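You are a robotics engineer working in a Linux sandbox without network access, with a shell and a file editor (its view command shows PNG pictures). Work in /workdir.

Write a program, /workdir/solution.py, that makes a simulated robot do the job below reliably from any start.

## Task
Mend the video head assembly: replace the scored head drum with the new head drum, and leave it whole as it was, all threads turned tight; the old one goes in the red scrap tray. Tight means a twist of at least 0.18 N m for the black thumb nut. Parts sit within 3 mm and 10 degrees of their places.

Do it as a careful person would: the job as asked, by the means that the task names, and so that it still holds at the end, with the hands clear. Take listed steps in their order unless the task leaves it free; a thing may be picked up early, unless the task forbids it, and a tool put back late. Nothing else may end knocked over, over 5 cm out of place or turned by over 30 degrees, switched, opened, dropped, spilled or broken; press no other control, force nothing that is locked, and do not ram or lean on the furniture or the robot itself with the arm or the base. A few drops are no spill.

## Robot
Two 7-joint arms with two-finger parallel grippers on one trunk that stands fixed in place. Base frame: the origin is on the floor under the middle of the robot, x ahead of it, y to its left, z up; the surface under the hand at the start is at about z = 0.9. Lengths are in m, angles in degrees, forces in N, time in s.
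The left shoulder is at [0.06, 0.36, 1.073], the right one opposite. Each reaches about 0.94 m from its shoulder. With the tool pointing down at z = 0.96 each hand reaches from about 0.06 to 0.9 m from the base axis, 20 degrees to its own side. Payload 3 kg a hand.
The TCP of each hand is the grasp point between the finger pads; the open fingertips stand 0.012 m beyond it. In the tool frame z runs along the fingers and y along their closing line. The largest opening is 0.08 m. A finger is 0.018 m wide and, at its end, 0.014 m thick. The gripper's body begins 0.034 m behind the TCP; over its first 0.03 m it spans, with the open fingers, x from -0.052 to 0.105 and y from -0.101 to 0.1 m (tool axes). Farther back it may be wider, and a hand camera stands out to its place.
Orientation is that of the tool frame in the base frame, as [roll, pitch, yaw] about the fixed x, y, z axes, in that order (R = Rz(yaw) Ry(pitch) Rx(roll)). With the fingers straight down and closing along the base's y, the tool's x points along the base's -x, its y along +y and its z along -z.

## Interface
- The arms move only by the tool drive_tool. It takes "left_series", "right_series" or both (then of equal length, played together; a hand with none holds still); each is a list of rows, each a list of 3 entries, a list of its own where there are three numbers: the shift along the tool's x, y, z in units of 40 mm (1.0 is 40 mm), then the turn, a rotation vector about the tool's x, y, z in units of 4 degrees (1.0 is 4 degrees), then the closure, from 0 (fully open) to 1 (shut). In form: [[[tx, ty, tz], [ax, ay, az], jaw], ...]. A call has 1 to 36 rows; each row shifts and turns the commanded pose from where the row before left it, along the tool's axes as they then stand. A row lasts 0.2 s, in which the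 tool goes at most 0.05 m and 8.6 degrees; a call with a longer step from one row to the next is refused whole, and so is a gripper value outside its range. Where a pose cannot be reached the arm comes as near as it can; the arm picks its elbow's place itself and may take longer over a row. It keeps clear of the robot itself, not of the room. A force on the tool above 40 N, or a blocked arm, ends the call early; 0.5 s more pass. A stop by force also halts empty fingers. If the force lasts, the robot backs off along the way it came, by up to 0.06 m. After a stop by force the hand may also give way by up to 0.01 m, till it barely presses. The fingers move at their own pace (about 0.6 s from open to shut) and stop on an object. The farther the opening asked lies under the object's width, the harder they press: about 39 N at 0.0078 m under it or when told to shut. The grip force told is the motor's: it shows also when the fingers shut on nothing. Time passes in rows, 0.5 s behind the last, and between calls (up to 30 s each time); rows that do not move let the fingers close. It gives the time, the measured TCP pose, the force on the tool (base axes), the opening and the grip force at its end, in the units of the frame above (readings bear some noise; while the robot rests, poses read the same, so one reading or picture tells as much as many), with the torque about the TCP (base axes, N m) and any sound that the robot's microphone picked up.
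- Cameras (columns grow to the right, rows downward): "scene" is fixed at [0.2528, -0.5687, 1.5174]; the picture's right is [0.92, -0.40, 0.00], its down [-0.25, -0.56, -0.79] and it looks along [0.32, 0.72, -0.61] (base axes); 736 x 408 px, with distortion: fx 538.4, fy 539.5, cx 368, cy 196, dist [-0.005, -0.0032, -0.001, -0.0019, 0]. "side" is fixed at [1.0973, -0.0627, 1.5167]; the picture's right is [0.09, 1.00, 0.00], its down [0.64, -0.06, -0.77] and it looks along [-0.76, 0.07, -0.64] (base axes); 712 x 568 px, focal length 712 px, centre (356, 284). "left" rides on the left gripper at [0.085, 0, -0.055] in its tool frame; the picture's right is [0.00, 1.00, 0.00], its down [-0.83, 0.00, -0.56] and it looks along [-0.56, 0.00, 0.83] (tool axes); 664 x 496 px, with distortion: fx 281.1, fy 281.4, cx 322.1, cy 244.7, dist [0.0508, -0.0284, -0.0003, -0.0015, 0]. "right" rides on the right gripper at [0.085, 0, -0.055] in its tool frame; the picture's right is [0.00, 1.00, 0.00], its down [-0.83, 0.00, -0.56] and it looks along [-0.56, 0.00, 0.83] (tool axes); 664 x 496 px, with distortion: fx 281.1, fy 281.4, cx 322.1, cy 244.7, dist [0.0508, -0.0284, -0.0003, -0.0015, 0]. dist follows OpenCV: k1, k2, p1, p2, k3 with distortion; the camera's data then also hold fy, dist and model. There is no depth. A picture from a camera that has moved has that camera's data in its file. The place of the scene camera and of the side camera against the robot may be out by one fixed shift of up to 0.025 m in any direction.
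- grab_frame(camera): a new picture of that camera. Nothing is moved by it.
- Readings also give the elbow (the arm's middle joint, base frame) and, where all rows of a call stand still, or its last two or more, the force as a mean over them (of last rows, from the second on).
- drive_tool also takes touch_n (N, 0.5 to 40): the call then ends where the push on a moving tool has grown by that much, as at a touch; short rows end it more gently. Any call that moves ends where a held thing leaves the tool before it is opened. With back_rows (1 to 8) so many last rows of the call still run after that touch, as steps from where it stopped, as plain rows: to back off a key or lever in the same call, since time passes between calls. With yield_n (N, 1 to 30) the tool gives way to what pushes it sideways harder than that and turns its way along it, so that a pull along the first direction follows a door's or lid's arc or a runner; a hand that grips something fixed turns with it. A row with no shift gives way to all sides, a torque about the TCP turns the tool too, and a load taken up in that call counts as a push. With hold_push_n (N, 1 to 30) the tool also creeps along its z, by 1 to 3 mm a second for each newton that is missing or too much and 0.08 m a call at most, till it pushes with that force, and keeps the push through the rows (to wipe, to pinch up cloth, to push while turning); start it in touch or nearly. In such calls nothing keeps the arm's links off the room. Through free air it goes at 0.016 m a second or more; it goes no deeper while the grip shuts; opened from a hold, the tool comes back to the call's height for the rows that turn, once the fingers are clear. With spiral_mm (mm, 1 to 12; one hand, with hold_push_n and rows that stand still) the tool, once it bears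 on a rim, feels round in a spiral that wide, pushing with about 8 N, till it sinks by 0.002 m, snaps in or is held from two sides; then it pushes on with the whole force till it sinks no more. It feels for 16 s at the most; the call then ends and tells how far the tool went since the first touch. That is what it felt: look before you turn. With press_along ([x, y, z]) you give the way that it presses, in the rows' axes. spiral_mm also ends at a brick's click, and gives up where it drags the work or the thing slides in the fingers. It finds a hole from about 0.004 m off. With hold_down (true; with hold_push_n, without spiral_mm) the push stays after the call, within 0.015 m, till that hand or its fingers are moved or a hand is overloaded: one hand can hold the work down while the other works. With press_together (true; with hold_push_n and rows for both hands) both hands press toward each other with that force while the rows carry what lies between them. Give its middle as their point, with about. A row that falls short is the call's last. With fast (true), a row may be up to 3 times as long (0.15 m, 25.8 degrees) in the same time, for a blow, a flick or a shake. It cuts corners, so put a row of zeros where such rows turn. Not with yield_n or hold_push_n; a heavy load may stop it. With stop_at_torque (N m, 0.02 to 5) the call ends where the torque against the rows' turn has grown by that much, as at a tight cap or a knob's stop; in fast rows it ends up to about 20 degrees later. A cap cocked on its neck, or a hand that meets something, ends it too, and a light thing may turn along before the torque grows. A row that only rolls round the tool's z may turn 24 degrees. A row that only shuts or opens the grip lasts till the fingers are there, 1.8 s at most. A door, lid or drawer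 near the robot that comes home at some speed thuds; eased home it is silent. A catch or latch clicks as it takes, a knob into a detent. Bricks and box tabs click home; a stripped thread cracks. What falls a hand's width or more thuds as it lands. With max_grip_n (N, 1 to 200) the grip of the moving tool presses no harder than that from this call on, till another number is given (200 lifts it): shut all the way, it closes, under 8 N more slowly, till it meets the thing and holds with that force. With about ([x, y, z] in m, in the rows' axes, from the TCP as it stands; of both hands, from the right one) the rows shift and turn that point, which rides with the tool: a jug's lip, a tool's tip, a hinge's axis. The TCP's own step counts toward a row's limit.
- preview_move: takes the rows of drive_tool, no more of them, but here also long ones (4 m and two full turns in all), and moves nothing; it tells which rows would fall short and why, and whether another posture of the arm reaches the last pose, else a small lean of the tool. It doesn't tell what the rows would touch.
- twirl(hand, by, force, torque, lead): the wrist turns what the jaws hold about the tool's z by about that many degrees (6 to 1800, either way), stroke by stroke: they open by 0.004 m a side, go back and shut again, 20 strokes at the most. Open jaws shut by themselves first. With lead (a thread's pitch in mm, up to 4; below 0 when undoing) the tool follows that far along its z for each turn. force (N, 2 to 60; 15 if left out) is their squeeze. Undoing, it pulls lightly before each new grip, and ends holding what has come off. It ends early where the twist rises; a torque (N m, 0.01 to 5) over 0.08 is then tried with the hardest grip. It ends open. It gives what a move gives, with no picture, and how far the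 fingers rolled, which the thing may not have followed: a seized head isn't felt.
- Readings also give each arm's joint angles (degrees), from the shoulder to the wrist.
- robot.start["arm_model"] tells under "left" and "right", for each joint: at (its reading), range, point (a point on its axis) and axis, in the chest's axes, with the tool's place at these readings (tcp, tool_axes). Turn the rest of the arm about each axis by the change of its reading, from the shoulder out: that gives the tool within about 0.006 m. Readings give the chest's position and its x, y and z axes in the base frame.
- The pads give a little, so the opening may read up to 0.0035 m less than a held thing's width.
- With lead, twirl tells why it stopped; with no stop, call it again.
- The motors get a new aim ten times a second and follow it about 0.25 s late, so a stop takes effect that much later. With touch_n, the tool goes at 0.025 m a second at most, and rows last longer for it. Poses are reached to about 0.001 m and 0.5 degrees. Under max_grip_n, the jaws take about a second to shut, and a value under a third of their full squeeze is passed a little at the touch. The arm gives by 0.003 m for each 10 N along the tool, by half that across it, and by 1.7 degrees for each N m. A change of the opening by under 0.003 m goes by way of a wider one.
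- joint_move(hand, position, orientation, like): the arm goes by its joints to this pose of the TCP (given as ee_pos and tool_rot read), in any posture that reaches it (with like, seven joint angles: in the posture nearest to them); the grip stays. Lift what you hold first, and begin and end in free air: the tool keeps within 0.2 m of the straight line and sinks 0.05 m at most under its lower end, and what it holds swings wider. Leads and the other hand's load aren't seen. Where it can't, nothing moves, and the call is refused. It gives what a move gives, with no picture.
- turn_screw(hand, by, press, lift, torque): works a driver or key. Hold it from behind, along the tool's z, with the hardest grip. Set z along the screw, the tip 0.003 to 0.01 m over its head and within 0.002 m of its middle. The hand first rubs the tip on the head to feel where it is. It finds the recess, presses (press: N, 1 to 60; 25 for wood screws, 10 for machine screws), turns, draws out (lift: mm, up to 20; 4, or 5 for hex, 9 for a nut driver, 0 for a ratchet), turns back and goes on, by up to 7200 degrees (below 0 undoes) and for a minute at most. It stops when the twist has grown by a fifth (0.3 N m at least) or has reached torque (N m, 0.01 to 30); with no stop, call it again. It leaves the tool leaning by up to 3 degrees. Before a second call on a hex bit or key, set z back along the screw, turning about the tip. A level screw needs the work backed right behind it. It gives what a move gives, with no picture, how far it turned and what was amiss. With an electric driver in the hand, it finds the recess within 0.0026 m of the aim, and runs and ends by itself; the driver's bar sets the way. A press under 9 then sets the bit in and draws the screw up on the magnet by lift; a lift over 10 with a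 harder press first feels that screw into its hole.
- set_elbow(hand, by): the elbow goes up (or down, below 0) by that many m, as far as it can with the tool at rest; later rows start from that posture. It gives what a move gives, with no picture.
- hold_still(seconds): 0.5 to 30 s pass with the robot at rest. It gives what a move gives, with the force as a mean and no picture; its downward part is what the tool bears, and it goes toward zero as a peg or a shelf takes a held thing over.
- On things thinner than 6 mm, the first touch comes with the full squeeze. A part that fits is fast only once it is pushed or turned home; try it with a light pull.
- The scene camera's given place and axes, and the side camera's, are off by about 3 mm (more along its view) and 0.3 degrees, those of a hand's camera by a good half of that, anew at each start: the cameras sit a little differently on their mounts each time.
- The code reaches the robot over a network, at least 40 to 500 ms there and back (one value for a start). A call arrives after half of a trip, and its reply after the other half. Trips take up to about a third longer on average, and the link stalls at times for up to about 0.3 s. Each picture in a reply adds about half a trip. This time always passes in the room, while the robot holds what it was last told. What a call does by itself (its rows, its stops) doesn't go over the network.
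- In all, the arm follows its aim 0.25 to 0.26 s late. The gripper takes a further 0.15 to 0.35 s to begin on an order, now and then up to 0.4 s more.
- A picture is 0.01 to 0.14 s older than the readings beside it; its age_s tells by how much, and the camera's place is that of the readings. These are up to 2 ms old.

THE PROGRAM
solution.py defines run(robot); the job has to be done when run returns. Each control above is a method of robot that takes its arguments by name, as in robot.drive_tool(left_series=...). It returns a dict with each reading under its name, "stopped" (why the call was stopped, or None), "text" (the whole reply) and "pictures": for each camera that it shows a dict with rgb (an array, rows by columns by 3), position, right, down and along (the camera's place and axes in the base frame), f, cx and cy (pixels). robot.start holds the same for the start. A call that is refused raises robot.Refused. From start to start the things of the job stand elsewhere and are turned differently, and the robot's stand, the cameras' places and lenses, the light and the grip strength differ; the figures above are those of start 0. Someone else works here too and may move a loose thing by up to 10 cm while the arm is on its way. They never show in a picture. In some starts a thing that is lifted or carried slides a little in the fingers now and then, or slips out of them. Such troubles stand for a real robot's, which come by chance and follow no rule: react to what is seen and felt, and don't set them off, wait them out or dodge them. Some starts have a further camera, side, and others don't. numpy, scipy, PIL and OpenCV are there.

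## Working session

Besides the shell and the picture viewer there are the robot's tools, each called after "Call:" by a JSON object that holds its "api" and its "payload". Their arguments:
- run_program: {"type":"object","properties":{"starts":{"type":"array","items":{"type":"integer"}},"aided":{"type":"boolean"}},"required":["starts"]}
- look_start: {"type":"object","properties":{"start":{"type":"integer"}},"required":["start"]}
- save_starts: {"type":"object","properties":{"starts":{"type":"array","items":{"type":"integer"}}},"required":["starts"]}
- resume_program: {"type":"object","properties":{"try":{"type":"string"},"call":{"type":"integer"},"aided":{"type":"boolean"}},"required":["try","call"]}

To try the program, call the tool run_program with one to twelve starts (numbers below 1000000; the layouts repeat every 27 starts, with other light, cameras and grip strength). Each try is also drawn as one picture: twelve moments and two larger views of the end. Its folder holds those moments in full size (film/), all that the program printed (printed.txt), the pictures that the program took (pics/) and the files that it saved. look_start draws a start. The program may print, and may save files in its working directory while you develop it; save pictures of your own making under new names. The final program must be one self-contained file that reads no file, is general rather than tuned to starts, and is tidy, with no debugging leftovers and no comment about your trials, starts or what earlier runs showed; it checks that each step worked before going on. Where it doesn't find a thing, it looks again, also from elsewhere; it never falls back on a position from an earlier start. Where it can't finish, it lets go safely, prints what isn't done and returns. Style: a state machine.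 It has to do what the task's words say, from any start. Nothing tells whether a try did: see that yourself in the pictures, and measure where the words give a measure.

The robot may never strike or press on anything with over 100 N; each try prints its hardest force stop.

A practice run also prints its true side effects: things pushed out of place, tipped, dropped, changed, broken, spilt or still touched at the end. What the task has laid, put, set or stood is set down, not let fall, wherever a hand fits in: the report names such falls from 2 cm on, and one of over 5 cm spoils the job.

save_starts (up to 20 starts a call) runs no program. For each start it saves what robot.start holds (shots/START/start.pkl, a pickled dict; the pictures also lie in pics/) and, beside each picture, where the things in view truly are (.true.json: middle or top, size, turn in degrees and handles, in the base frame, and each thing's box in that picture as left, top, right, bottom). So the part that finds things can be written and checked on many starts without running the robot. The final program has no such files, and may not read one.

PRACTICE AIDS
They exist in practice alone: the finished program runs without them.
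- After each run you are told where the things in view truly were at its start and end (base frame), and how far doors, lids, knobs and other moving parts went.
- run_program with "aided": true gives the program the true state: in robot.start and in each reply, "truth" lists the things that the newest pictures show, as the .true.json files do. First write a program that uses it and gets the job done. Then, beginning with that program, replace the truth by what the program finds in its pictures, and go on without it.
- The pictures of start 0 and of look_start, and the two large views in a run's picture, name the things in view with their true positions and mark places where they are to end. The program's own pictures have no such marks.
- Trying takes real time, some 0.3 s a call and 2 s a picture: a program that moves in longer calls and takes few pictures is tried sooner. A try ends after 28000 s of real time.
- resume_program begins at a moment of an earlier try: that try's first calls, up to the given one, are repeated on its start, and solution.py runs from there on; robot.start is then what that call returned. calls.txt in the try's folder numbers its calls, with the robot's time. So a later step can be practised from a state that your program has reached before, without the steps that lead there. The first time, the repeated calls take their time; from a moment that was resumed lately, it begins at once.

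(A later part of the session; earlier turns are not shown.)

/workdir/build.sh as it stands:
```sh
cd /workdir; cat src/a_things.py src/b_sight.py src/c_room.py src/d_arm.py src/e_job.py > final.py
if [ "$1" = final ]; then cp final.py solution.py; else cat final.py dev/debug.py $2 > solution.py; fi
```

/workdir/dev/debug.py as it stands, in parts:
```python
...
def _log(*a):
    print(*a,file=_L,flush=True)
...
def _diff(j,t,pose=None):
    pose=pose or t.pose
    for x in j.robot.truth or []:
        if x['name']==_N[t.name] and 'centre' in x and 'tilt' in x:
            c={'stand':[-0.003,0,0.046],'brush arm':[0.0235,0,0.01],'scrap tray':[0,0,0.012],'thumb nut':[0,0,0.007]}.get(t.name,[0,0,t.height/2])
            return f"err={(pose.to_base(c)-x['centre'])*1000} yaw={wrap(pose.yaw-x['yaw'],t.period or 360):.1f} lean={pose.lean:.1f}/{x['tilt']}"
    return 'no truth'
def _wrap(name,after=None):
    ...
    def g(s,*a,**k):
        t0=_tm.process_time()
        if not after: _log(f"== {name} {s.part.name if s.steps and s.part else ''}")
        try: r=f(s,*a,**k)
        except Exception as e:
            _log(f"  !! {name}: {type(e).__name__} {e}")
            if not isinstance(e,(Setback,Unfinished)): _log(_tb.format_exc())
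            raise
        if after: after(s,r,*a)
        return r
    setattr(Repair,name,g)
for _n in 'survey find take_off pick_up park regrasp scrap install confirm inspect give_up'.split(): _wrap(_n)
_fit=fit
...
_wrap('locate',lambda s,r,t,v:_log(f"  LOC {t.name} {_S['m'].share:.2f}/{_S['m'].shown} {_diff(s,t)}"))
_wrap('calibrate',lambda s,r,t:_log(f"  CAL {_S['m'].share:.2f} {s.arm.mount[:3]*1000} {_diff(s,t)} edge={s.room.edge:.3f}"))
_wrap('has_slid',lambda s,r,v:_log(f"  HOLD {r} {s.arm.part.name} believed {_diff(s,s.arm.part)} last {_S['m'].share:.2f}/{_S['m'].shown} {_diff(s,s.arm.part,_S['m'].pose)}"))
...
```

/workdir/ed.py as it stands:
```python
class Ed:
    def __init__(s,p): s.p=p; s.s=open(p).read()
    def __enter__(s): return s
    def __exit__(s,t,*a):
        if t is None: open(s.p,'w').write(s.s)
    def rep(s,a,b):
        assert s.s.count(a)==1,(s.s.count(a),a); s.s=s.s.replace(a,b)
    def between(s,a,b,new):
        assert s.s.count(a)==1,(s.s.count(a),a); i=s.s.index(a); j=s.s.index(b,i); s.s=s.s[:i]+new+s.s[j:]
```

```bash
cd /workdir && cat src/a_things.py src/b_sight.py
```

```text
"""Replaces the scored drum of the video head assembly with the new one.

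The hand cameras find every thing by matching a small model of it. A state machine strips
the stand, scraps the old drum and builds the stack up again, checking each step by sight
and by touch. Lengths are in m, angles in degrees, forces in N.
"""
from dataclasses import dataclass, replace
from itertools import product

import cv2
import numpy as np
from scipy.spatial.transform import Rotation

BENCH = 0.9
UP = np.array([0.0, 0.0, 1.0])
SIDE = {"left": 1, "right": -1}


def turned(yaw):
    return Rotation.from_euler("z", yaw, degrees=True).as_matrix()


def wrap(angle, period=360):
    return (angle + period / 2) % period - period / 2


def heading(vector):
    return np.degrees(np.arctan2(vector[..., 1], vector[..., 0]))


def span(vector):
    """Length of a vector, seen from above."""
    return np.hypot(vector[..., 0], vector[..., 1])


# ---------------------------------------------------------------------------- the things

WOOD = (145, 110, 75)
TEAL = (54, 73, 82)
PAPER = (190, 178, 165)
SILVER = (150, 142, 135)
GREEN = (48, 95, 53)
BROWN = (112, 84, 66)
BRASS = (160, 112, 24)
BLACK = (28, 26, 27)
ORANGE = (200, 98, 42)
COPPER = (195, 125, 75)
RED = (112, 32, 28)
CLOTH = (73, 95, 120)


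@dataclass(frozen=True)
class Shape:
    """An upright cylinder (size: radius) or box (size: two half lengths); a mark if flat."""
    size: tuple
    low: float
    high: float
    colour: tuple = None
    around: tuple = None        # the colour beside it, where its outline is plain to see
    at: tuple = (0.0, 0.0)
    shiny: bool = False         # then any change of colour counts as its outline
    sharp: bool = False         # then its upright edges belong to its outline

    def raised(self, height, x=0.0):
        return replace(self, low=self.low + height, high=self.high + height,
                       at=(self.at[0] + x, self.at[1]))

    def outline(self, step=0.0015):
        """Points around the shape, anticlockwise from above, and their outward directions."""
        if len(self.size) == 1:
            angles = np.linspace(0, 2 * np.pi, max(20, int(6.3 * self.size[0] / step)), False)
            out = np.c_[np.cos(angles), np.sin(angles)]
            return self.at + self.size[0] * out, out
        points, out = [], []
        for axis, sign in ((0, 1), (1, 1), (0, -1), (1, -1)):
            half = self.size[1 - axis] - 0.0015
            along = np.linspace(-half, half, int(2 * half / step) + 2)
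            normal = sign * np.eye(2)[axis]
            points.append(self.at + self.size[axis] * normal + np.outer(along, normal[::-1] * [-1, 1]))
            out.append(np.tile(normal, (len(along), 1)))
        return np.vstack(points), np.vstack(out)

    def covers(self, points, margin=0.0):
        offset = points[..., :2] - self.at
        if len(self.size) == 1:
            return span(offset) <= self.size[0] + margin
        return span(np.maximum(np.abs(offset) - self.size, 0)) <= margin

    def hides(self, eye, points, inset=0.0008):
        """Which of the points lie behind this shape for an eye above it."""
        rays = points - eye
        rays = np.where(np.abs(rays) < 1e-9, 1e-9, rays)
        start = eye[:2] - self.at
        first = (self.high - inset - eye[2]) / rays[:, 2]
        last = np.minimum((self.low + inset - eye[2]) / rays[:, 2], 1)
        if len(self.size) == 1:
            length = span(rays) ** 2
            middle = -rays[:, :2] @ start / length
            half = middle ** 2 - (start @ start - (self.size[0] - inset) ** 2) / length
            root = np.sqrt(np.maximum(half, 0))
            return (half > 0) & (np.maximum(first, middle - root) < np.minimum(last, middle + root))
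        reach = (np.array(self.size) - inset) * np.sign(rays[:, :2])
        enter, leave = (-reach - start) / rays[:, :2], (reach - start) / rays[:, :2]
        return np.maximum(first, enter.max(1)) < np.minimum(last, leave.min(1))


@dataclass
class Pose:
    """Where the middle of a thing's foot is, and how the thing is turned."""
    position: np.ndarray
    rotation: np.ndarray

    @staticmethod
    def upright(position, yaw=0.0):
        return Pose(np.array(position, float), turned(yaw))

    @property
    def yaw(self):
        return heading(self.rotation[:, 0])

    @property
    def lean(self):
        return np.degrees(np.arccos(np.clip(self.rotation[2, 2], -1, 1)))

    def to_base(self, points):
        return np.asarray(points) @ self.rotation.T + self.position

    def to_own(self, points):
        return (points - self.position) @ self.rotation

    def carrying(self, inner):
        return Pose(self.to_base(inner.position), self.rotation @ inner.rotation)

    def relative(self, outer):
        return Pose(outer.to_own(self.position), outer.rotation.T @ self.rotation)


@dataclass(eq=False)
class Thing:
    name: str
    shapes: list
    face: float                 # height of the face by which it is searched for
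    period: float = 0           # the turn after which it looks the same; 0 if it is round
    width: float = 0.0          # between the fingers
    seat: tuple = None          # its place on the stand
    place: str = "bench"        # bench, stand, hand, tray or lost
    pose: Pose = None

    @property
    def height(self):
        return max(shape.high for shape in self.shapes)


POST = -0.052
PIN = 0.0155
SPINDLE_TOP = 0.092


def drum_shapes(colour):
    return [Shape((0.027,), 0, 0.016, SILVER),
            Shape((0.0244,), 0.016, 0.016, colour, SILVER),
            Shape((0.008,), 0.016, 0.016, SILVER, colour),
            Shape((0.0043,), 0.016, 0.016, BLACK, SILVER)]


def make_things():
    return dict(
        stand=Thing("stand", [
            Shape((0.065, 0.0549), 0.0049, 0.0162, TEAL, WOOD, at=(-0.003, 0)),
            Shape((0.0582, 0.0101), 0.0179, 0.0179, PAPER, TEAL, at=(-0.003, -0.0421)),
            Shape((0.027,), 0.03, 0.05),
            Shape((0.004,), 0.05, SPINDLE_TOP),
            Shape((0.007,), 0.016, SPINDLE_TOP, at=(POST, 0))], face=0.017, period=360),
        tray=Thing("scrap tray", [Shape((0.0487, 0.0487), 0.002, 0.025, RED, WOOD)],
                   face=0.014, period=90),
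        old=Thing("scored drum", drum_shapes(BROWN), face=0.016, width=0.054,
                  seat=(0, 0, 0.05), place="stand"),
        new=Thing("new drum", drum_shapes(GREEN), face=0.016, width=0.054, seat=(0, 0, 0.05)),
        flywheel=Thing("flywheel", [
            Shape((0.0208,), 0, 0.012, BRASS, WOOD),
            Shape((0.0043,), 0.012, 0.012, BLACK, BRASS)], face=0.012, width=0.041,
            seat=(0, 0, 0.066), place="stand"),
        nut=Thing("thumb nut", [Shape((0.0125,), 0.0035, 0.0137, BLACK, WOOD)], face=0.009,
                  width=0.025, seat=(0, 0, 0.078), place="stand"),
        brush=Thing("brush arm", [
            Shape((0.01, 0.01), 0.001, 0.02, ORANGE, WOOD, sharp=True),
            Shape((0.0235, 0.0039), 0.016, 0.0183, COPPER, WOOD, at=(0.0335, 0), shiny=True)],
            face=0.017, period=360, width=0.02, seat=(POST, 0, 0.081), place="stand"))


# ---------------------------------------------------------------------------------- sight

# Brightness and two colour differences; colour counts for more, as shadows change it less.
OPPONENT = np.array([[0.28, 0.28, 0.28], [1.2, -1.2, 0.0], [0.5, 0.5, -1.0]], np.float32)


def opponent(rgb):
    return 150 * np.log1p(np.asarray(rgb, np.float32) / 40) @ OPPONENT.T


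class View:
    """A picture of a hand camera, balanced on the wood of the bench."""

    def __init__(self, picture, mount, opening, load=None):
        self.picture = picture
        self.mount = mount          # shift and turn of the camera, shared by a hand's views
        self.load = load            # (shapes, pose) of what the hand holds
        rgb = cv2.GaussianBlur(picture["rgb"].astype(np.float32), (0, 0), 0.7)
        rows, columns = np.indices(rgb.shape[:2])
        gap = picture["f"] * (opening / 2 - 0.005) / 0.105
        self.clear = (rows < 316) | ((np.abs(columns - picture["cx"]) < gap) & (rows < 462))
        self.rgb = rgb * self.balance(rgb[self.clear & self.like_wood(rgb, 0.1, 0.14)])
        self.colours = opponent(self.rgb)

    @staticmethod
    def balance(beige):
        """Gains that give the wood its usual colour. The floor is beige too, but paler."""
        if len(beige) < 3000:
            return 1
        paleness = beige[:, 2] / beige[:, 0]
        counts, bounds = np.histogram(paleness, np.arange(0.36, 0.68, 0.01))
        counts = np.convolve(counts, np.ones(5), "same")
        first = bounds[np.argmax(counts > min(0.4 * counts.max(), 15000))]
        wood = beige[(paleness > first - 0.02) & (paleness < first + 0.07)]
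        return np.float32(WOOD) / np.median(wood, axis=0)

    @staticmethod
    def like_wood(rgb, green, blue):
        red = np.maximum(rgb[..., 0], 1)
        return ((red > 45) & (np.abs(rgb[..., 1] / red - WOOD[1] / WOOD[0]) < green)
                & (np.abs(rgb[..., 2] / red - WOOD[2] / WOOD[0]) < blue))

    def hued(self, colour, tolerance):
        return span(self.colours[..., 1:] - opponent(colour)[1:]) < tolerance

    def camera(self, mount=None):
        mount = self.mount if mount is None else mount
        axes = np.column_stack([self.picture[key] for key in ("right", "down", "along")])
        return Pose(self.picture["position"] + axes @ mount[:3],
                    axes @ Rotation.from_rotvec(mount[3:]).as_matrix())

    def project(self, points, mount=None):
        """The pixels of points in the base frame; far outside for those out of sight."""
        picture = self.picture
        local = self.camera(mount).to_own(points)
        depth = np.maximum(local[..., 2], 1e-3)
        x, y = local[..., 0] / depth, local[..., 1] / depth
        k1, k2, p1, p2, k3 = picture.get("dist", np.zeros(5))
        square = np.minimum(x * x + y * y, 2.4)
        gain = 1 + square * (k1 + square * (k2 + square * k3))
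        u = x * gain + 2 * p1 * x * y + p2 * (square + 2 * x * x)
        v = y * gain + 2 * p2 * x * y + p1 * (square + 2 * y * y)
        pixels = np.stack([picture["f"] * u + picture["cx"],
                           picture.get("fy", picture["f"]) * v + picture["cy"]], axis=-1)
        return np.where((square < 2.4)[..., None], pixels, -1e3)

    @staticmethod
    def sample(image, pixels):
        return cv2.remap(image, pixels.astype(np.float32), None, cv2.INTER_LINEAR)

    def shows(self, points, mask=None):
        """Which points fall into the picture, clear of the hand and inside the mask."""
        flat = points.reshape(-1, 3)
        mask = self.clear if mask is None else mask & self.clear
        u, v = np.round(self.project(flat)).astype(int).T
        seen = (u > 2) & (v > 2) & (u < mask.shape[1] - 3) & (v < mask.shape[0] - 3)
        seen[seen] = mask[v[seen], u[seen]]
        if self.load:
            seen &= ~hidden(*self.load, self.camera().position, flat, inset=-0.003)
        return seen.reshape(points.shape[:-1])


def hidden(shapes, pose, eye, points, inset=0.0008):
    eye, points = pose.to_own(eye), pose.to_own(points)
    behind = np.zeros(len(points), bool)
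    for shape in shapes:
        if shape.high > shape.low:
            behind |= shape.hides(eye, points, inset)
    return behind


def silhouette(shape, eye):
    """Points on the outline of a shape as an eye above it sees it, and its direction there."""
    rim, out = shape.outline()
    bevel = min(0.0005, (shape.high - shape.low) / 2)
    facing = np.sum((eye[:2] - rim) * out, axis=1) > 0
    points = [np.c_[rim, np.where(facing, shape.low + bevel, shape.high - bevel)]]
    along = [np.c_[-out[:, 1], out[:, 0], np.zeros(len(out))]]
    for k in np.flatnonzero(facing != np.roll(facing, 1)) if shape.sharp else ():
        corner = shape.at + (out[k] + out[k - 1]) * (np.array(shape.size) - bevel / 2)
        points.append([[*corner, z] for z in np.arange(shape.low + 0.002, shape.high - 0.001, 0.001)])
        along.append(np.tile(-UP if facing[k] else UP, (len(points[-1]), 1)))
    return np.vstack(points), np.vstack(along)


def visible_edges(shapes, pose, view):
    """The outline points that a view shows (in the thing's frame), the outline's direction
    there and the change of colour that is expected across it."""
    eye = view.camera().position
    parts = []
    for shape in shapes:
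        if shape.around:
            points, along = silhouette(shape, pose.to_own(eye))
            change = opponent(shape.colour) - opponent(shape.around)
            change *= 0 if shape.shiny else 1 / np.linalg.norm(change)
            parts.append(np.c_[points, along, np.tile(change, (len(points), 1))])
    edges = np.vstack(parts)
    points = pose.to_base(edges[:, :3])
    edges = edges[view.shows(points) & ~hidden(shapes, pose, eye, points)]
    return edges[:, :3], edges[:, 3:6], edges[:, 6:]


def trace_edges(shapes, pose, view, reach, mount=None):
    """Looks across each outline for the expected change of colour, within reach pixels."""
    points, along, change = visible_edges(shapes, pose, view)
    if not len(points):
        return points, np.zeros((0, 2)), np.zeros((0, 2)), np.zeros(0, bool)
    pixels = view.project(pose.to_base(points), mount)
    tangent = view.project(pose.to_base(points + 1e-4 * along), mount) - pixels
    normal = np.c_[-tangent[:, 1], tangent[:, 0]] / np.maximum(span(tangent), 1e-9)[:, None]
    steps = np.arange(-reach - 1.5, reach + 1.6, 0.5)
    profile = view.sample(view.colours, pixels[:, None] + steps[None, :, None] * normal[:, None])
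    jump = profile[:, :-4] - profile[:, 4:]
    size = np.linalg.norm(jump, axis=2)
    strength = np.where(change.any(axis=1)[:, None], np.einsum("nkc,nc->nk", jump, change), size)
    inner = strength[:, 1:-1]
    peak = ((inner >= strength[:, :-2]) & (inner > strength[:, 2:]) & (inner > 9)
            & (inner > 0.5 * size[:, 1:-1]))
    offsets = steps[3:-3]
    best = np.argmax(peak * np.sqrt(np.abs(inner)) * (1 - 0.5 * (offsets / reach) ** 2), axis=1)
    before, top, after = (strength[np.arange(len(best)), best + k] for k in range(3))
    shift = offsets[best] + 0.25 * (after - before) / np.maximum(2 * top - before - after, 1e-6)
    return points, normal, pixels + shift[:, None] * normal, peak.any(axis=1)


# How far a fit may be expected to go: shifts in m, then turns in radians.
FLAT = np.array([0.02, 0.02, 0, 0, 0, 0.3])
RAISED = np.array([0.02, 0.02, 0.01, 0, 0, 0.3])
FREE = np.array([0.02, 0.02, 0.01, 0.1, 0.1, 0.3])
CONVINCING = 0.5            # the share of its outline by which a thing counts as found
PLAIN = 0.72                # the share that leaves no doubt
MOUNT = np.array([0.002, 0.002, 0.003, 0.003, 0.003, 0.003])


@dataclass
class Match:
    pose: Pose
    mount: np.ndarray
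    found: int                  # outline points that lie on an edge in the pictures
    shown: int                  # outline points that the pictures should show

    @property
    def share(self):
        return self.found / max(self.shown, 40)


def fit(shapes, pose, views, freedom=FLAT, calibrate=False, reaches=(12, 8, 5, 3, 2, 2)):
    """Moves a model, and the camera's mount if asked, until the outlines fit the pictures."""
    spread = np.r_[freedom, MOUNT * calibrate]
    free = np.flatnonzero(spread)
    start = views[0].mount.copy()
    values = np.r_[np.zeros(6), start * calibrate]

    def posed(v):
        return Pose(pose.position + v[:3], Rotation.from_rotvec(v[3:6]).as_matrix() @ pose.rotation)

    def misses(v):
        model, mount = posed(v), v[6:] if calibrate else None
        return np.concatenate([
            np.sum((view.project(model.to_base(points), mount) - pixels) * normal, axis=1)
            for view, (points, normal, pixels, _) in zip(views, traces)])

    for reach in reaches:
        mount = values[6:] if calibrate else None
        traces = [trace_edges(shapes, posed(values), view, reach, mount) for view in views]
        found = np.concatenate([trace[3] for trace in traces])
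        if found.sum() < 20:
            return Match(pose, start, 0, len(found))
        error, step = misses(values), np.zeros(len(free))
        slopes = np.column_stack([misses(values + 1e-3 * spread * np.eye(12)[k]) - error
                                  for k in free]) / 1e-3
        for _ in range(6):
            weight = 0.25 * found / (1 + ((error + slopes @ step) / (0.4 * reach)) ** 2) ** 2
            step = -np.linalg.solve(slopes.T * weight @ slopes + np.eye(len(free)),
                                    slopes.T * weight @ error + values[free] / spread[free])
        values[free] += step * spread[free]
    return Match(posed(values), values[6:] if calibrate else start,
                 np.sum(found & (np.abs(misses(values)) < 1.5)), len(found))


def plane(xs, ys, z):
    x, y = np.meshgrid(xs, ys, indexing="ij")
    return np.dstack([x, y, np.full_like(x, z)])


def likely_poses(thing, view, foot, centre, radius):
    """Poses at which the thing, drawn from above, resembles a view laid flat on its face."""
    shapes = [shape for shape in thing.shapes if shape.colour]
    size = max(span(shape.outline()[0]).max() for shape in shapes) + 0.008
    cell = np.clip(size / 22, 0.0015, 0.004)
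    ticks = np.arange(-int(size / cell), int(size / cell) + 1) * cell
    around = np.arange(-radius - size, radius + size, cell)
    ground = plane(centre[0] + around, centre[1] + around, foot + thing.face)
    seen = view.shows(ground)
    rows, columns = (np.flatnonzero(seen.any(axis=axis)) for axis in (1, 0))
    if min(len(rows), len(columns)) < 3:
        return []
    crop = tuple(slice(max(index[0] - len(ticks), 0), index[-1] + len(ticks))
                 for index in (rows, columns))
    ground, seen = ground[crop], seen[crop]
    flat = np.where(seen[..., None], view.sample(view.colours, view.project(ground)), opponent(WOOD))
    yaws = np.arange(0, thing.period, 10) if thing.period else [0]
    scores = []
    for yaw in yaws:
        points = plane(ticks, ticks, 0) @ turned(yaw)
        drawing = np.tile(opponent(WOOD), (len(ticks), len(ticks), 1))
        for shape in shapes:
            drawing[shape.covers(points)] = opponent(shape.colour)
        scores.append(cv2.matchTemplate(flat, drawing, cv2.TM_CCOEFF_NORMED))
    scores = np.array(scores)
    middles = ground[len(ticks) // 2:, len(ticks) // 2:][:scores.shape[1], :scores.shape[2]]
    scores *= seen[len(ticks) // 2:, len(ticks) // 2:][:scores.shape[1], :scores.shape[2]]
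    poses = []
    while len(poses) < 5 and scores.max() > 0.35:
        k, i, j = np.unravel_index(scores.argmax(), scores.shape)
        poses.append(Pose.upright([*middles[i, j, :2], foot], yaws[k]))
        alike = np.abs(wrap(np.array(yaws) - yaws[k], thing.period or 360)) < 60
        scores[alike] *= span(middles - middles[i, j]) > 0.6 * size
    return poses


def search(thing, shapes, views, foot, centre, radius, allowed):
    """The pose of a thing that the views bear out best, or None."""
    tried, best, most = [], None, 0
    for view in views:
        for guess in likely_poses(thing, view, foot, centre, radius):
            if not allowed(guess) or any(
                    span(guess.position - other.position) < 0.008
                    and abs(wrap(guess.yaw - other.yaw, thing.period or 1)) < 8 for other in tried):
                continue
            first = fit(shapes, guess, [view])
            if first.share < CONVINCING:
                continue
            tried.append(first.pose)
            matches = [fit(shapes, first.pose, [other], reaches=(8, 4, 2)) for other in views]
            support = sum(max(match.found - 0.4 * match.shown, -0.1 * match.shown)
                          for match in matches)
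            if support > most and (not thing.seat or has_colour(thing, first.pose, view)):
                best, most = max(matches, key=lambda match: match.found).pose, support
    return best


def has_colour(thing, pose, view):
    """Whether the top of a part at this pose shows about its own hue."""
    shape = next(shape for shape in thing.shapes if shape.around)
    rim = shape.outline()[0]
    points = pose.to_base(np.c_[shape.at + 0.8 * (rim - shape.at), np.full(len(rim), shape.high)])
    points = points[view.shows(points)]
    if not len(points):
        return False
    colour = np.median(view.sample(view.rgb, view.project(points)[None])[0], axis=0)
    hues = [opponent(rgb)[1:] for rgb in (colour, shape.colour)]
    return np.linalg.norm(hues[0] - hues[1]) < 33 + 0.3 * np.linalg.norm(hues[1])


def hole_turn(pose, views):
    """Turns a drum's pose so that its x axis points at the hole for the pin, if that shows."""
    angles = np.arange(360)
    way = np.c_[np.cos(np.radians(angles)), np.sin(np.radians(angles)), np.zeros(360)]
    points = pose.to_base((PIN + np.linspace(-0.002, 0.002, 5))[:, None, None] * way + 0.016 * UP)
    odd = np.zeros(360)
    for view in views:
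        if view.shows(points).all():
            ring = view.sample(view.colours, view.project(points)).mean(axis=0)
            beside = (np.roll(ring, 22, axis=0), np.roll(ring, -22, axis=0))
            odd += np.min([np.linalg.norm(ring - other, axis=1) for other in beside], axis=0)
    near = np.abs(wrap(angles[:, None] - angles))
    odd_near = (near <= 10) @ odd / 21
    peak = odd_near.argmax()
    if odd_near[peak] < max(8, 1.6 * odd_near[near[peak] > 45].max()):
        return None
    weight = np.clip(odd - 0.3 * odd_near[peak], 0, 0.5 * odd_near[peak]) * (near[peak] <= 20)
    angle = peak + np.average(wrap(angles - peak), weights=weight)
    return Pose(pose.position, pose.rotation @ turned(angle))
```

```bash
cd /workdir && python3 - <<'E'
from ed import Ed
with Ed('dev/debug.py') as e:
    e.rep("""_wrap('calibrate',lambda s,r,t:_log(f"  CAL {_S['m'].share:.2f} {s.arm.mount[:3]*1000} {_diff(s,t)} edge={s.room.edge:.3f}"))""",
          """_wrap('calibrate',lambda s,r:_log(f"  CAL {_S['m'].share:.2f} {s.arm.mount[:3]*1000} {_diff(s,s.stand)} edge={s.room.edge:.3f}"))""")
    e.rep("        if after: after(s,r,*a)\n","""        if after:
            try: after(s,r,*a)
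            except Exception as e: _log(f"  (hook {name} failed: {e})")
""")
E
sh build.sh && python3 -c "import solution" && rm -f log.txt && grep -n "_wrap" dev/debug.py | head -20
```

```text
35:def _wrap(name,after=None):
50:for _n in 'survey find take_off pick_up park regrasp scrap install confirm inspect give_up'.split(): _wrap(_n)
54:_wrap('locate',lambda s,r,t,v:_log(f"  LOC {t.name} {_S['m'].share:.2f}/{_S['m'].shown} {_diff(s,t)}"))
55:_wrap('calibrate',lambda s,r:_log(f"  CAL {_S['m'].share:.2f} {s.arm.mount[:3]*1000} {_diff(s,s.stand)} edge={s.room.edge:.3f}"))
56:_wrap('has_slid',lambda s,r,v:_log(f"  HOLD {r} {s.arm.part.name} believed {_diff(s,s.arm.part)} last {_S['m'].share:.2f}/{_S['m'].shown} {_diff(s,s.arm.part,_S['m'].pose)}"))
57:_wrap('sits_on_stand',lambda s,r,t,v:_log(f"  SITS {t.name} {r} {_S['m'].share:.2f}/{_S['m'].shown} {_diff(s,t,_S['m'].pose)}"))
59:_wrap('grasp_for',_st('GRASP')); _wrap('parking',_st('SPOT')); _wrap('aim',_st('GOAL'))
```

Call:
{"api": "run_program", "payload": {"starts": [1,2,3,4,6,7,8,9,10,26], "aided": true}}

```text
start 1: the program ran to its end; ended at 731 s after 260 calls; force stops 0; side effects: none; picture: runs/020_start1/film.png
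truly, at the start (base frame, m): video head stand middle [0.766, 0.114, 0.946], turned -103.0 degrees; new head drum middle [0.807, 0.243, 0.908], turned -16.0 degrees; brass flywheel disc middle [0.765, 0.111, 0.972], turned -103.0 degrees; black thumb nut middle [0.765, 0.111, 0.985], turned -103.0 degrees; orange brush arm middle [0.772, 0.139, 0.991], turned -103.0 degrees; scored head drum middle [0.765, 0.111, 0.958], turned -103.0 degrees; red scrap tray top [0.703, -0.059, 0.904], turned -86.0 degrees; red scrap tray middle [0.703, -0.059, 0.912], turned -86.0 degrees; rechargeable cell middle [0.913, 0.39, 0.93], turned -90.0 degrees; rechargeable cell middle [0.913, 0.34, 0.93], turned -90.0 degrees; rechargeable cell middle [0.913, 0.29, 0.93], turned -90.0 degrees
truly, at the end (base frame, m): video head stand middle [0.766, 0.114, 0.946], turned -103.0 degrees; new head drum middle [0.765, 0.111, 0.958], turned -103.0 degrees; brass flywheel disc middle [0.766, 0.111, 0.972], turned 146.0 degrees; black thumb nut middle [0.765, 0.111, 0.985], turned 167.0 degrees; orange brush arm middle [0.772, 0.139, 0.991], turned -103.0 degrees; scored head drum middle [0.703, -0.06, 0.912], turned -113.0 degrees; red scrap tray top [0.703, -0.059, 0.904], turned -86.0 degrees; lens cloth middle [0.723, -0.272, 0.9]
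truly, parts that move: cell tester test key slides from 0 (shut) to 2 (open) mm: -0 at the start, -0 to -0 on the way, -0 at the end; media drawer slides from 0 (shut) to 360 (open) mm: 0 at the start, 0 to 0 on the way, 0 at the end; tape drawer slides from 0 (shut) to 360 (open) mm: 0 at the start, 0 to 0 on the way, 0 at the end
Trying again: the flywheel slipped out of the fingers
Trying again: the flywheel slipped out of the fingers
Trying again: the thumb nut is not where it was
The thumb nut bears 0.29 N m.
Done: the new drum is in, the nut is tight and the scored drum lies in the tray.

start 2: the program ran to its end; ended at 759 s after 240 calls; force stops 0; side effects: none; picture: runs/020_start2/film.png
truly, at the start (base frame, m): video head stand middle [0.688, -0.065, 0.946], turned -111.0 degrees; new head drum middle [0.838, 0.062, 0.908], turned -62.0 degrees; brass flywheel disc middle [0.687, -0.068, 0.972], turned -111.0 degrees; black thumb nut middle [0.687, -0.068, 0.985], turned -111.0 degrees; orange brush arm middle [0.698, -0.041, 0.991], turned -111.0 degrees; scored head drum middle [0.687, -0.068, 0.958], turned -111.0 degrees; red scrap tray top [0.72, -0.241, 0.904], turned -83.0 degrees; red scrap tray middle [0.72, -0.241, 0.912], turned -83.0 degrees; lens cloth middle [0.723, -0.422, 0.9]; rechargeable cell middle [0.913, 0.14, 0.93], turned -90.0 degrees; rechargeable cell middle [0.913, 0.19, 0.93], turned -90.0 degrees
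truly, at the end (base frame, m): video head stand middle [0.688, -0.065, 0.946], turned -111.0 degrees; new head drum middle [0.687, -0.068, 0.958], turned -111.0 degrees; brass flywheel disc middle [0.687, -0.067, 0.972], turned 77.0 degrees; black thumb nut middle [0.687, -0.068, 0.985], turned 10.0 degrees; orange brush arm middle [0.698, -0.041, 0.991], turned -111.0 degrees; scored head drum middle [0.72, -0.24, 0.912], turned -68.0 degrees; red scrap tray top [0.72, -0.241, 0.904], turned -83.0 degrees; lens cloth middle [0.723, -0.422, 0.9]; red scrap tray middle [0.72, -0.241, 0.912], turned -83.0 degrees
truly, parts that move: media drawer slides from 0 (shut) to 360 (open) mm: 0 at the start, 0 to 0 on the way, 0 at the end; cell tester test key slides from 0 (shut) to 2 (open) mm: -0 at the start, -0 to -0 on the way, -0 at the end; tape drawer slides from 0 (shut) to 360 (open) mm: 0 at the start, 0 to 0 on the way, 0 at the end
Trying again: the new drum has turned
Trying again: the new drum needs another grasp
Trying again: the flywheel does not go down to its seat
The thumb nut bears 0.27 N m.
Done: the new drum is in, the nut is tight and the scored drum lies in the tray.

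start 3: the program ran to its end; ended at 772 s after 252 calls; force stops 0; side effects: none; picture: runs/020_start3/film.png
truly, at the start (base frame, m): video head stand middle [0.637, -0.094, 0.946], turned -111.0 degrees; new head drum middle [0.79, -0.008, 0.908], turned 127.0 degrees; brass flywheel disc middle [0.636, -0.097, 0.972], turned -111.0 degrees; black thumb nut middle [0.636, -0.097, 0.985], turned -111.0 degrees; orange brush arm middle [0.646, -0.07, 0.991], turned -111.0 degrees; scored head drum middle [0.636, -0.097, 0.958], turned -111.0 degrees; red scrap tray top [0.783, -0.135, 0.904], turned -172.0 degrees; rechargeable cell middle [0.863, 0.19, 0.93], turned -90.0 degrees; rechargeable cell middle [0.863, 0.14, 0.93], turned -90.0 degrees; camera battery middle [0.87, 0.28, 0.936], turned -90.0 degrees; rechargeable cell middle [0.863, 0.09, 0.93], turned -90.0 degrees; lens cloth middle [0.673, -0.472, 0.9]; rechargeable cell middle [0.897, 0.19, 0.93], turned -90.0 degrees; cell block middle [0.88, 0.14, 0.912], turned -90.0 degrees; rechargeable cell middle [0.897, 0.14, 0.93], turned -90.0 degrees; camera battery middle [0.87, 0.35, 0.936], turned -90.0 degrees
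truly, at the end (base frame, m): video head stand middle [0.637, -0.094, 0.946], turned -111.0 degrees; new head drum middle [0.636, -0.097, 0.958], turned -111.0 degrees; brass flywheel disc middle [0.636, -0.097, 0.972], turned -111.0 degrees; black thumb nut middle [0.636, -0.097, 0.985], turned -170.0 degrees; orange brush arm middle [0.646, -0.07, 0.991], turned -111.0 degrees; scored head drum middle [0.784, -0.136, 0.912], turned 132.0 degrees; red scrap tray top [0.783, -0.135, 0.904], turned -172.0 degrees; lens cloth middle [0.673, -0.472, 0.9]; tape drawer middle [0.729, -0.5, 0.775], slid to 0.0 (shut 0.0, open 0.36)
truly, parts that move: cell tester test key slides from 0 (shut) to 2 (open) mm: -0 at the start, -0 to -0 on the way, -0 at the end; media drawer slides from 0 (shut) to 360 (open) mm: 0 at the start, 0 to 0 on the way, 0 at the end; parcel scale tare button slides from 0 (shut) to 2 (open) mm: -0 at the start, -0 to -0 on the way, -0 at the end; tape drawer slides from 0 (shut) to 360 (open) mm: 0 at the start, 0 to 0 on the way, 0 at the end; label printer power switch turns from -7 (shut) to 7 (open) degrees: -7 at the start, -7 to -7 on the way, -7 at the end; label printer print key slides from 0 (shut) to 2 (open) mm: -0 at the start, -0 to -0 on the way, -0 at the end
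Trying again: the flywheel does not come to rest there
Trying again: the flywheel does not come to rest there
Trying again: the flywheel does not come to rest there
Trying again: the new drum needs another grasp
The thumb nut bears 0.33 N m.
Trying again: the brush arm has moved
Done: the new drum is in, the nut is tight and the scored drum lies in the tray.

start 4: the program ran to its end; ended at 767 s after 271 calls; force stops 0; side effects: none; picture: runs/020_start4/film.png
truly, at the start (base frame, m): video head stand middle [0.743, 0.063, 0.946], turned -84.0 degrees; new head drum middle [0.865, 0.064, 0.908], turned -138.0 degrees; brass flywheel disc middle [0.744, 0.06, 0.972], turned -84.0 degrees; black thumb nut middle [0.744, 0.06, 0.985], turned -84.0 degrees; orange brush arm middle [0.741, 0.088, 0.991], turned -84.0 degrees; scored head drum middle [0.744, 0.06, 0.958], turned -84.0 degrees; red scrap tray top [0.788, -0.108, 0.904], turned -96.0 degrees; red scrap tray middle [0.788, -0.108, 0.912], turned -96.0 degrees; lens cloth middle [0.773, -0.322, 0.9]
truly, at the end (base frame, m): video head stand middle [0.742, 0.064, 0.946], turned -83.0 degrees; new head drum middle [0.742, 0.061, 0.958], turned -82.0 degrees; brass flywheel disc middle [0.742, 0.06, 0.972], turned -167.0 degrees; black thumb nut middle [0.743, 0.061, 0.985], turned 31.0 degrees; orange brush arm middle [0.739, 0.089, 0.991], turned -83.0 degrees; scored head drum middle [0.788, -0.107, 0.912], turned -91.0 degrees; red scrap tray top [0.788, -0.108, 0.904], turned -96.0 degrees; lens cloth middle [0.773, -0.322, 0.9]
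truly, parts that move: cell tester test key slides from 0 (shut) to 2 (open) mm: -0 at the start, -0 to -0 on the way, -0 at the end; media drawer slides from 0 (shut) to 360 (open) mm: 0 at the start, 0 to 0 on the way, 0 at the end; tape drawer slides from 0 (shut) to 360 (open) mm: 0 at the start, 0 to 0 on the way, 0 at the end
Trying again: the scored drum needs another grasp
Trying again: the new drum needs another grasp
Trying again: the flywheel is not where it was
The thumb nut bears 0.37 N m.
Trying again: the brush arm is not where it was
Done: the new drum is in, the nut is tight and the scored drum lies in the tray.

start 6: the program ran to its end; ended at 744 s after 216 calls; force stops 0; side effects: none; picture: runs/020_start6/film.png
truly, at the start (base frame, m): video head stand middle [0.783, -0.065, 0.946], turned -83.0 degrees; new head drum middle [0.646, -0.039, 0.908], turned 177.0 degrees; brass flywheel disc middle [0.783, -0.067, 0.972], turned -83.0 degrees; black thumb nut middle [0.783, -0.067, 0.985], turned -83.0 degrees; orange brush arm middle [0.78, -0.039, 0.991], turned -83.0 degrees; scored head drum middle [0.783, -0.067, 0.958], turned -83.0 degrees; red scrap tray top [0.727, -0.243, 0.904], turned -89.0 degrees; rechargeable cell middle [0.913, 0.24, 0.93], turned -90.0 degrees; rechargeable cell middle [0.913, 0.19, 0.93], turned -90.0 degrees; rechargeable cell middle [0.913, 0.14, 0.93], turned -90.0 degrees; camera battery middle [0.92, 0.33, 0.936], turned -90.0 degrees; rechargeable cell middle [0.947, 0.24, 0.93], turned -90.0 degrees; rechargeable cell middle [0.947, 0.19, 0.93], turned -90.0 degrees; cell block middle [0.93, 0.19, 0.912], turned -90.0 degrees; camera battery middle [0.92, 0.4, 0.936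], turned -90.0 degrees; red scrap tray middle [0.727, -0.243, 0.912], turned -89.0 degrees
truly, at the end (base frame, m): video head stand middle [0.782, -0.065, 0.946], turned -83.0 degrees; new head drum middle [0.783, -0.068, 0.958], turned -84.0 degrees; brass flywheel disc middle [0.783, -0.068, 0.972], turned -86.0 degrees; black thumb nut middle [0.783, -0.067, 0.985], turned -22.0 degrees; orange brush arm middle [0.78, -0.039, 0.991], turned -82.0 degrees; scored head drum middle [0.727, -0.244, 0.912], turned -127.0 degrees; red scrap tray top [0.727, -0.243, 0.904], turned -89.0 degrees; lens cloth middle [0.723, -0.422, 0.9]; red scrap tray middle [0.727, -0.243, 0.912], turned -89.0 degrees
truly, parts that move: media drawer slides from 0 (shut) to 360 (open) mm: 0 at the start, 0 to 0 on the way, 0 at the end; cell tester test key slides from 0 (shut) to 2 (open) mm: -0 at the start, -0 to -0 on the way, -0 at the end; parcel scale tare button slides from 0 (shut) to 2 (open) mm: -0 at the start, -0 to -0 on the way, -0 at the end
Trying again: the flywheel slipped out of the fingers
The thumb nut bears 0.28 N m.
Done: the new drum is in, the nut is tight and the scored drum lies in the tray.

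start 7: the program ran to its end; ended at 694 s after 237 calls; force stops 0; side effects: none; picture: runs/020_start7/film.png
truly, at the start (base frame, m): video head stand middle [0.576, 0.052, 0.946], turned -77.0 degrees; new head drum middle [0.72, 0.012, 0.908], turned 121.0 degrees; brass flywheel disc middle [0.577, 0.049, 0.972], turned -77.0 degrees; black thumb nut middle [0.577, 0.049, 0.985], turned -77.0 degrees; orange brush arm middle [0.571, 0.077, 0.991], turned -77.0 degrees; scored head drum middle [0.577, 0.049, 0.958], turned -77.0 degrees; red scrap tray top [0.615, -0.145, 0.904], turned -71.0 degrees; lens cloth middle [0.623, -0.322, 0.9]; red scrap tray middle [0.615, -0.145, 0.912], turned -71.0 degrees; cleaning sponge middle [0.83, -0.25, 0.914], turned -90.0 degrees; polarising filter middle [0.82, -0.13, 0.903], turned 0.0 degrees; circuit board middle [0.86, -0.43, 0.908], turned -90.0 degrees; tape drawer middle [0.679, -0.35, 0.775], slid to 0.0 (shut 0.0, open 0.36); lens cap middle [0.85, -0.02, 0.984], turned 0.0 degrees; camera lens middle [0.85, -0.02, 0.937], turned 0.0 degrees; rechargeable cell middle [0.813, 0.24, 0.93], turned -90.0 degrees
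truly, at the end (base frame, m): video head stand middle [0.576, 0.052, 0.946], turned -77.0 degrees; new head drum middle [0.577, 0.049, 0.958], turned -80.0 degrees; brass flywheel disc middle [0.576, 0.049, 0.972], turned -156.0 degrees; black thumb nut middle [0.576, 0.049, 0.985], turned 23.0 degrees; orange brush arm middle [0.57, 0.077, 0.991], turned -77.0 degrees; scored head drum middle [0.615, -0.144, 0.912], turned -156.0 degrees; red scrap tray top [0.615, -0.145, 0.904], turned -71.0 degrees; lens cloth middle [0.623, -0.322, 0.9]; tape drawer middle [0.679, -0.35, 0.775], slid to 0.0 (shut 0.0, open 0.36); red scrap tray middle [0.615, -0.145, 0.912], turned -71.0 degrees
truly, parts that move: tape drawer slides from 0 (shut) to 360 (open) mm: 0 at the start, 0 to 0 on the way, 0 at the end; cell tester test key slides from 0 (shut) to 2 (open) mm: -0 at the start, -0 to -0 on the way, -0 at the end; parcel scale tare button slides from 0 (shut) to 2 (open) mm: -0 at the start, -0 to -0 on the way, -0 at the end; cell charger refresh key slides from 0 (shut) to 2 (open) mm: -0 at the start, -0 to -0 on the way, -0 at the end; battery charger power switch turns from -7 (shut) to 7 (open) degrees: -7 at the start, -7 to -7 on the way, -7 at the end; media drawer slides from 0 (shut) to 360 (open) mm: 0 at the start, 0 to 0 on the way, 0 at the end
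Trying again: the flywheel is not where it was
Trying again: the thumb nut slipped out of the fingers
Trying again: the thumb nut is not where it was
The thumb nut bears 0.41 N m.
Done: the new drum is in, the nut is tight and the scored drum lies in the tray.

start 8: the program ran to its end; ended at 995 s after 352 calls; force stops 0; side effects: none; picture: runs/020_start8/film.png
truly, at the start (base frame, m): video head stand middle [0.706, -0.038, 0.946], turned -77.0 degrees; new head drum middle [0.655, 0.154, 0.908], turned 162.0 degrees; brass flywheel disc middle [0.707, -0.041, 0.972], turned -77.0 degrees; black thumb nut middle [0.707, -0.041, 0.985], turned -77.0 degrees; orange brush arm middle [0.7, -0.014, 0.991], turned -77.0 degrees; scored head drum middle [0.707, -0.041, 0.958], turned -77.0 degrees; red scrap tray top [0.752, -0.192, 0.904], turned -75.0 degrees; red scrap tray middle [0.752, -0.192, 0.912], turned -75.0 degrees; lens cloth middle [0.673, -0.372, 0.9]
truly, at the end (base frame, m): video head stand middle [0.706, -0.038, 0.946], turned -77.0 degrees; new head drum middle [0.707, -0.041, 0.958], turned -78.0 degrees; brass flywheel disc middle [0.707, -0.041, 0.972], turned -74.0 degrees; black thumb nut middle [0.707, -0.041, 0.985], turned 56.0 degrees; orange brush arm middle [0.701, -0.013, 0.991], turned -78.0 degrees; scored head drum middle [0.749, -0.192, 0.912], turned -39.0 degrees; red scrap tray top [0.752, -0.192, 0.904], turned -75.0 degrees; lens cloth middle [0.673, -0.372, 0.9]; tape drawer middle [0.729, -0.4, 0.775], slid to 0.0 (shut 0.0, open 0.36)
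truly, parts that move: cell tester test key slides from 0 (shut) to 2 (open) mm: -0 at the start, -0 to -0 on the way, -0 at the end; media drawer slides from 0 (shut) to 360 (open) mm: 0 at the start, 0 to 0 on the way, 0 at the end; tape drawer slides from 0 (shut) to 360 (open) mm: 0 at the start, 0 to 0 on the way, 0 at the end; parcel scale tare button slides from 0 (shut) to 2 (open) mm: -0 at the start, -0 to -0 on the way, -0 at the end; label printer print key slides from 0 (shut) to 2 (open) mm: -0 at the start, -0 to -0 on the way, -0 at the end
The thumb nut bears 0.26 N m.
Trying again: the scrap tray is not where it was
Trying again: the scrap tray is not where it was
Trying again: the scrap tray is not where it was
Trying again: the scrap tray is not where it was
Trying again: the scrap tray is not where it was
Trying again: the scrap tray is not where it was
Trying again: the scrap tray is not where it was
Trying again: the scrap tray is not where it was
Not done: the last check

start 9: the program ran to its end; ended at 704 s after 218 calls; force stops 0; side effects: none; picture: runs/020_start9/film.png
truly, at the start (base frame, m): video head stand middle [0.68, 0.02, 0.946], turned -91.0 degrees; new head drum middle [0.793, 0.178, 0.908], turned -137.0 degrees; brass flywheel disc middle [0.679, 0.017, 0.972], turned -91.0 degrees; black thumb nut middle [0.679, 0.017, 0.985], turned -91.0 degrees; orange brush arm middle [0.68, 0.046, 0.991], turned -91.0 degrees; scored head drum middle [0.679, 0.017, 0.958], turned -91.0 degrees; red scrap tray top [0.74, -0.13, 0.904], turned -170.0 degrees; red scrap tray middle [0.74, -0.13, 0.912], turned -170.0 degrees; lens cloth middle [0.723, -0.372, 0.9]; lens cap middle [0.95, -0.07, 0.984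], turned 0.0 degrees; polarising filter middle [0.92, -0.18, 0.903], turned 0.0 degrees; cleaning sponge middle [0.93, -0.3, 0.914], turned -90.0 degrees; camera lens middle [0.95, -0.07, 0.937], turned 0.0 degrees
truly, at the end (base frame, m): video head stand middle [0.679, 0.02, 0.946], turned -91.0 degrees; new head drum middle [0.68, 0.017, 0.958], turned -91.0 degrees; brass flywheel disc middle [0.679, 0.017, 0.972], turned -89.0 degrees; black thumb nut middle [0.679, 0.017, 0.985], turned -38.0 degrees; orange brush arm middle [0.679, 0.046, 0.991], turned -91.0 degrees; scored head drum middle [0.739, -0.13, 0.912], turned -135.0 degrees; red scrap tray top [0.74, -0.13, 0.904], turned -170.0 degrees; lens cloth middle [0.723, -0.372, 0.9]
truly, parts that move: cell tester test key slides from 0 (shut) to 2 (open) mm: -0 at the start, -0 to -0 on the way, -0 at the end; media drawer slides from 0 (shut) to 360 (open) mm: 0 at the start, 0 to 0 on the way, 0 at the end; tape drawer slides from 0 (shut) to 360 (open) mm: 0 at the start, 0 to 0 on the way, 0 at the end
Trying again: the new drum slipped out of the fingers
The thumb nut bears 0.30 N m.
Done: the new drum is in, the nut is tight and the scored drum lies in the tray.

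start 10: the program ran to its end; ended at 755 s after 257 calls; force stops 0; side effects: none; picture: runs/020_start10/film.png
truly, at the start (base frame, m): video head stand middle [0.686, -0.013, 0.946], turned -86.0 degrees; new head drum middle [0.562, 0.058, 0.908], turned -42.0 degrees; brass flywheel disc middle [0.686, -0.016, 0.972], turned -86.0 degrees; black thumb nut middle [0.686, -0.016, 0.985], turned -86.0 degrees; orange brush arm middle [0.684, 0.012, 0.991], turned -86.0 degrees; scored head drum middle [0.686, -0.016, 0.958], turned -86.0 degrees; red scrap tray top [0.703, -0.209, 0.904], turned -91.0 degrees; red scrap tray middle [0.703, -0.209, 0.912], turned -91.0 degrees; lens cloth middle [0.623, -0.372, 0.9]; rechargeable cell middle [0.813, 0.19, 0.93], turned -90.0 degrees; rechargeable cell middle [0.813, 0.24, 0.93], turned -90.0 degrees; lens cap middle [0.85, -0.07, 0.984], turned 0.0 degrees; rechargeable cell middle [0.813, 0.29, 0.93], turned -90.0 degrees; cell tester test key middle [0.817, 0.09, 0.921], slid to -0.0 (shut 0.0, open 0.002); polarising filter middle [0.82, -0.18, 0.903], turned 0.0 degrees; rechargeable cell middle [0.847, 0.24, 0.93], turned -90.0 degrees
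truly, at the end (base frame, m): video head stand middle [0.686, -0.013, 0.946], turned -86.0 degrees; new head drum middle [0.686, -0.016, 0.958], turned -86.0 degrees; brass flywheel disc middle [0.686, -0.016, 0.972], turned 175.0 degrees; black thumb nut middle [0.686, -0.016, 0.985], turned -15.0 degrees; orange brush arm middle [0.684, 0.012, 0.991], turned -87.0 degrees; scored head drum middle [0.704, -0.21, 0.912], turned -136.0 degrees; red scrap tray top [0.703, -0.209, 0.904], turned -91.0 degrees; lens cloth middle [0.623, -0.372, 0.9]; tape drawer middle [0.679, -0.4, 0.775], slid to 0.0 (shut 0.0, open 0.36); camera battery middle [0.82, 0.45, 0.936], turned -90.0 degrees; red scrap tray middle [0.703, -0.209, 0.912], turned -91.0 degrees; camera battery middle [0.82, 0.38, 0.936], turned -90.0 degrees
truly, parts that move: cell tester test key slides from 0 (shut) to 2 (open) mm: -0 at the start, -0 to -0 on the way, -0 at the end; media drawer slides from 0 (shut) to 360 (open) mm: 0 at the start, 0 to 0 on the way, 0 at the end; parcel scale tare button slides from 0 (shut) to 2 (open) mm: -0 at the start, -0 to -0 on the way, -0 at the end; tape drawer slides from 0 (shut) to 360 (open) mm: 0 at the start, 0 to 0 on the way, 0 at the end
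Trying again: the new drum has turned
Trying again: the new drum slipped out of the fingers
Trying again: the new drum slipped out of the fingers
Trying again: the flywheel has moved
The thumb nut bears 0.29 N m.
Done: the new drum is in, the nut is tight and the scored drum lies in the tray.

start 26: the program ran to its end; ended at 640 s after 258 calls; force stops 0; side effects: none; picture: runs/020_start26/film.png
truly, at the start (base frame, m): video head stand middle [0.568, -0.086, 0.946], turned -83.0 degrees; new head drum middle [0.766, -0.101, 0.908], turned -82.0 degrees; brass flywheel disc middle [0.569, -0.089, 0.972], turned -83.0 degrees; black thumb nut middle [0.569, -0.089, 0.985], turned -83.0 degrees; orange brush arm middle [0.565, -0.061, 0.991], turned -83.0 degrees; scored head drum middle [0.569, -0.089, 0.958], turned -83.0 degrees; red scrap tray top [0.713, -0.262, 0.904], turned -92.0 degrees; lens cloth middle [0.623, -0.422, 0.9]; rechargeable cell middle [0.813, 0.14, 0.93], turned -90.0 degrees; cell tester test key middle [0.817, 0.04, 0.921], slid to -0.0 (shut 0.0, open 0.002); rechargeable cell middle [0.813, 0.19, 0.93], turned -90.0 degrees
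truly, at the end (base frame, m): video head stand middle [0.568, -0.086, 0.946], turned -83.0 degrees; new head drum middle [0.569, -0.089, 0.958], turned -83.0 degrees; brass flywheel disc middle [0.569, -0.089, 0.972], turned -172.0 degrees; black thumb nut middle [0.636, -0.006, 0.907], turned 64.0 degrees; orange brush arm middle [0.645, 0.041, 0.91], turned -69.0 degrees; scored head drum middle [0.713, -0.264, 0.912], turned 133.0 degrees; red scrap tray top [0.713, -0.262, 0.904], turned -92.0 degrees; lens cloth middle [0.623, -0.422, 0.9]; tape drawer middle [0.679, -0.45, 0.775], slid to 0.0 (shut 0.0, open 0.36); red scrap tray middle [0.713, -0.262, 0.912], turned -92.0 degrees; camera battery middle [0.82, 0.4, 0.936], turned -90.0 degrees
truly, parts that move: cell tester test key slides from 0 (shut) to 2 (open) mm: -0 at the start, -0 to -0 on the way, -0 at the end; media drawer slides from 0 (shut) to 360 (open) mm: 0 at the start, 0 to 0 on the way, 0 at the end; parcel scale tare button slides from 0 (shut) to 2 (open) mm: -0 at the start, -0 to -0 on the way, -0 at the end; label printer power switch turns from -7 (shut) to 7 (open) degrees: -7 at the start, -7 to -7 on the way, -7 at the end; label printer print key slides from 0 (shut) to 2 (open) mm: -0 at the start, -0 to -0 on the way, -0 at the end; tape drawer slides from 0 (shut) to 360 (open) mm: 0 at the start, 0 to 0 on the way, 0 at the end
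Trying again: the thumb nut slipped out of the fingers
Trying again: the flywheel slipped out of the fingers
Trying again: the thumb nut is not where it was
Trying again: the thumb nut is not where it was
Trying again: the thumb nut is not where it was
Trying again: the thumb nut is not where it was
Trying again: the thumb nut is not where it was
Trying again: the thumb nut is not where it was
Trying again: the thumb nut is not where it was
Trying again: the thumb nut is not where it was
Not done: thumb nut to the stand, brush arm to the stand
```

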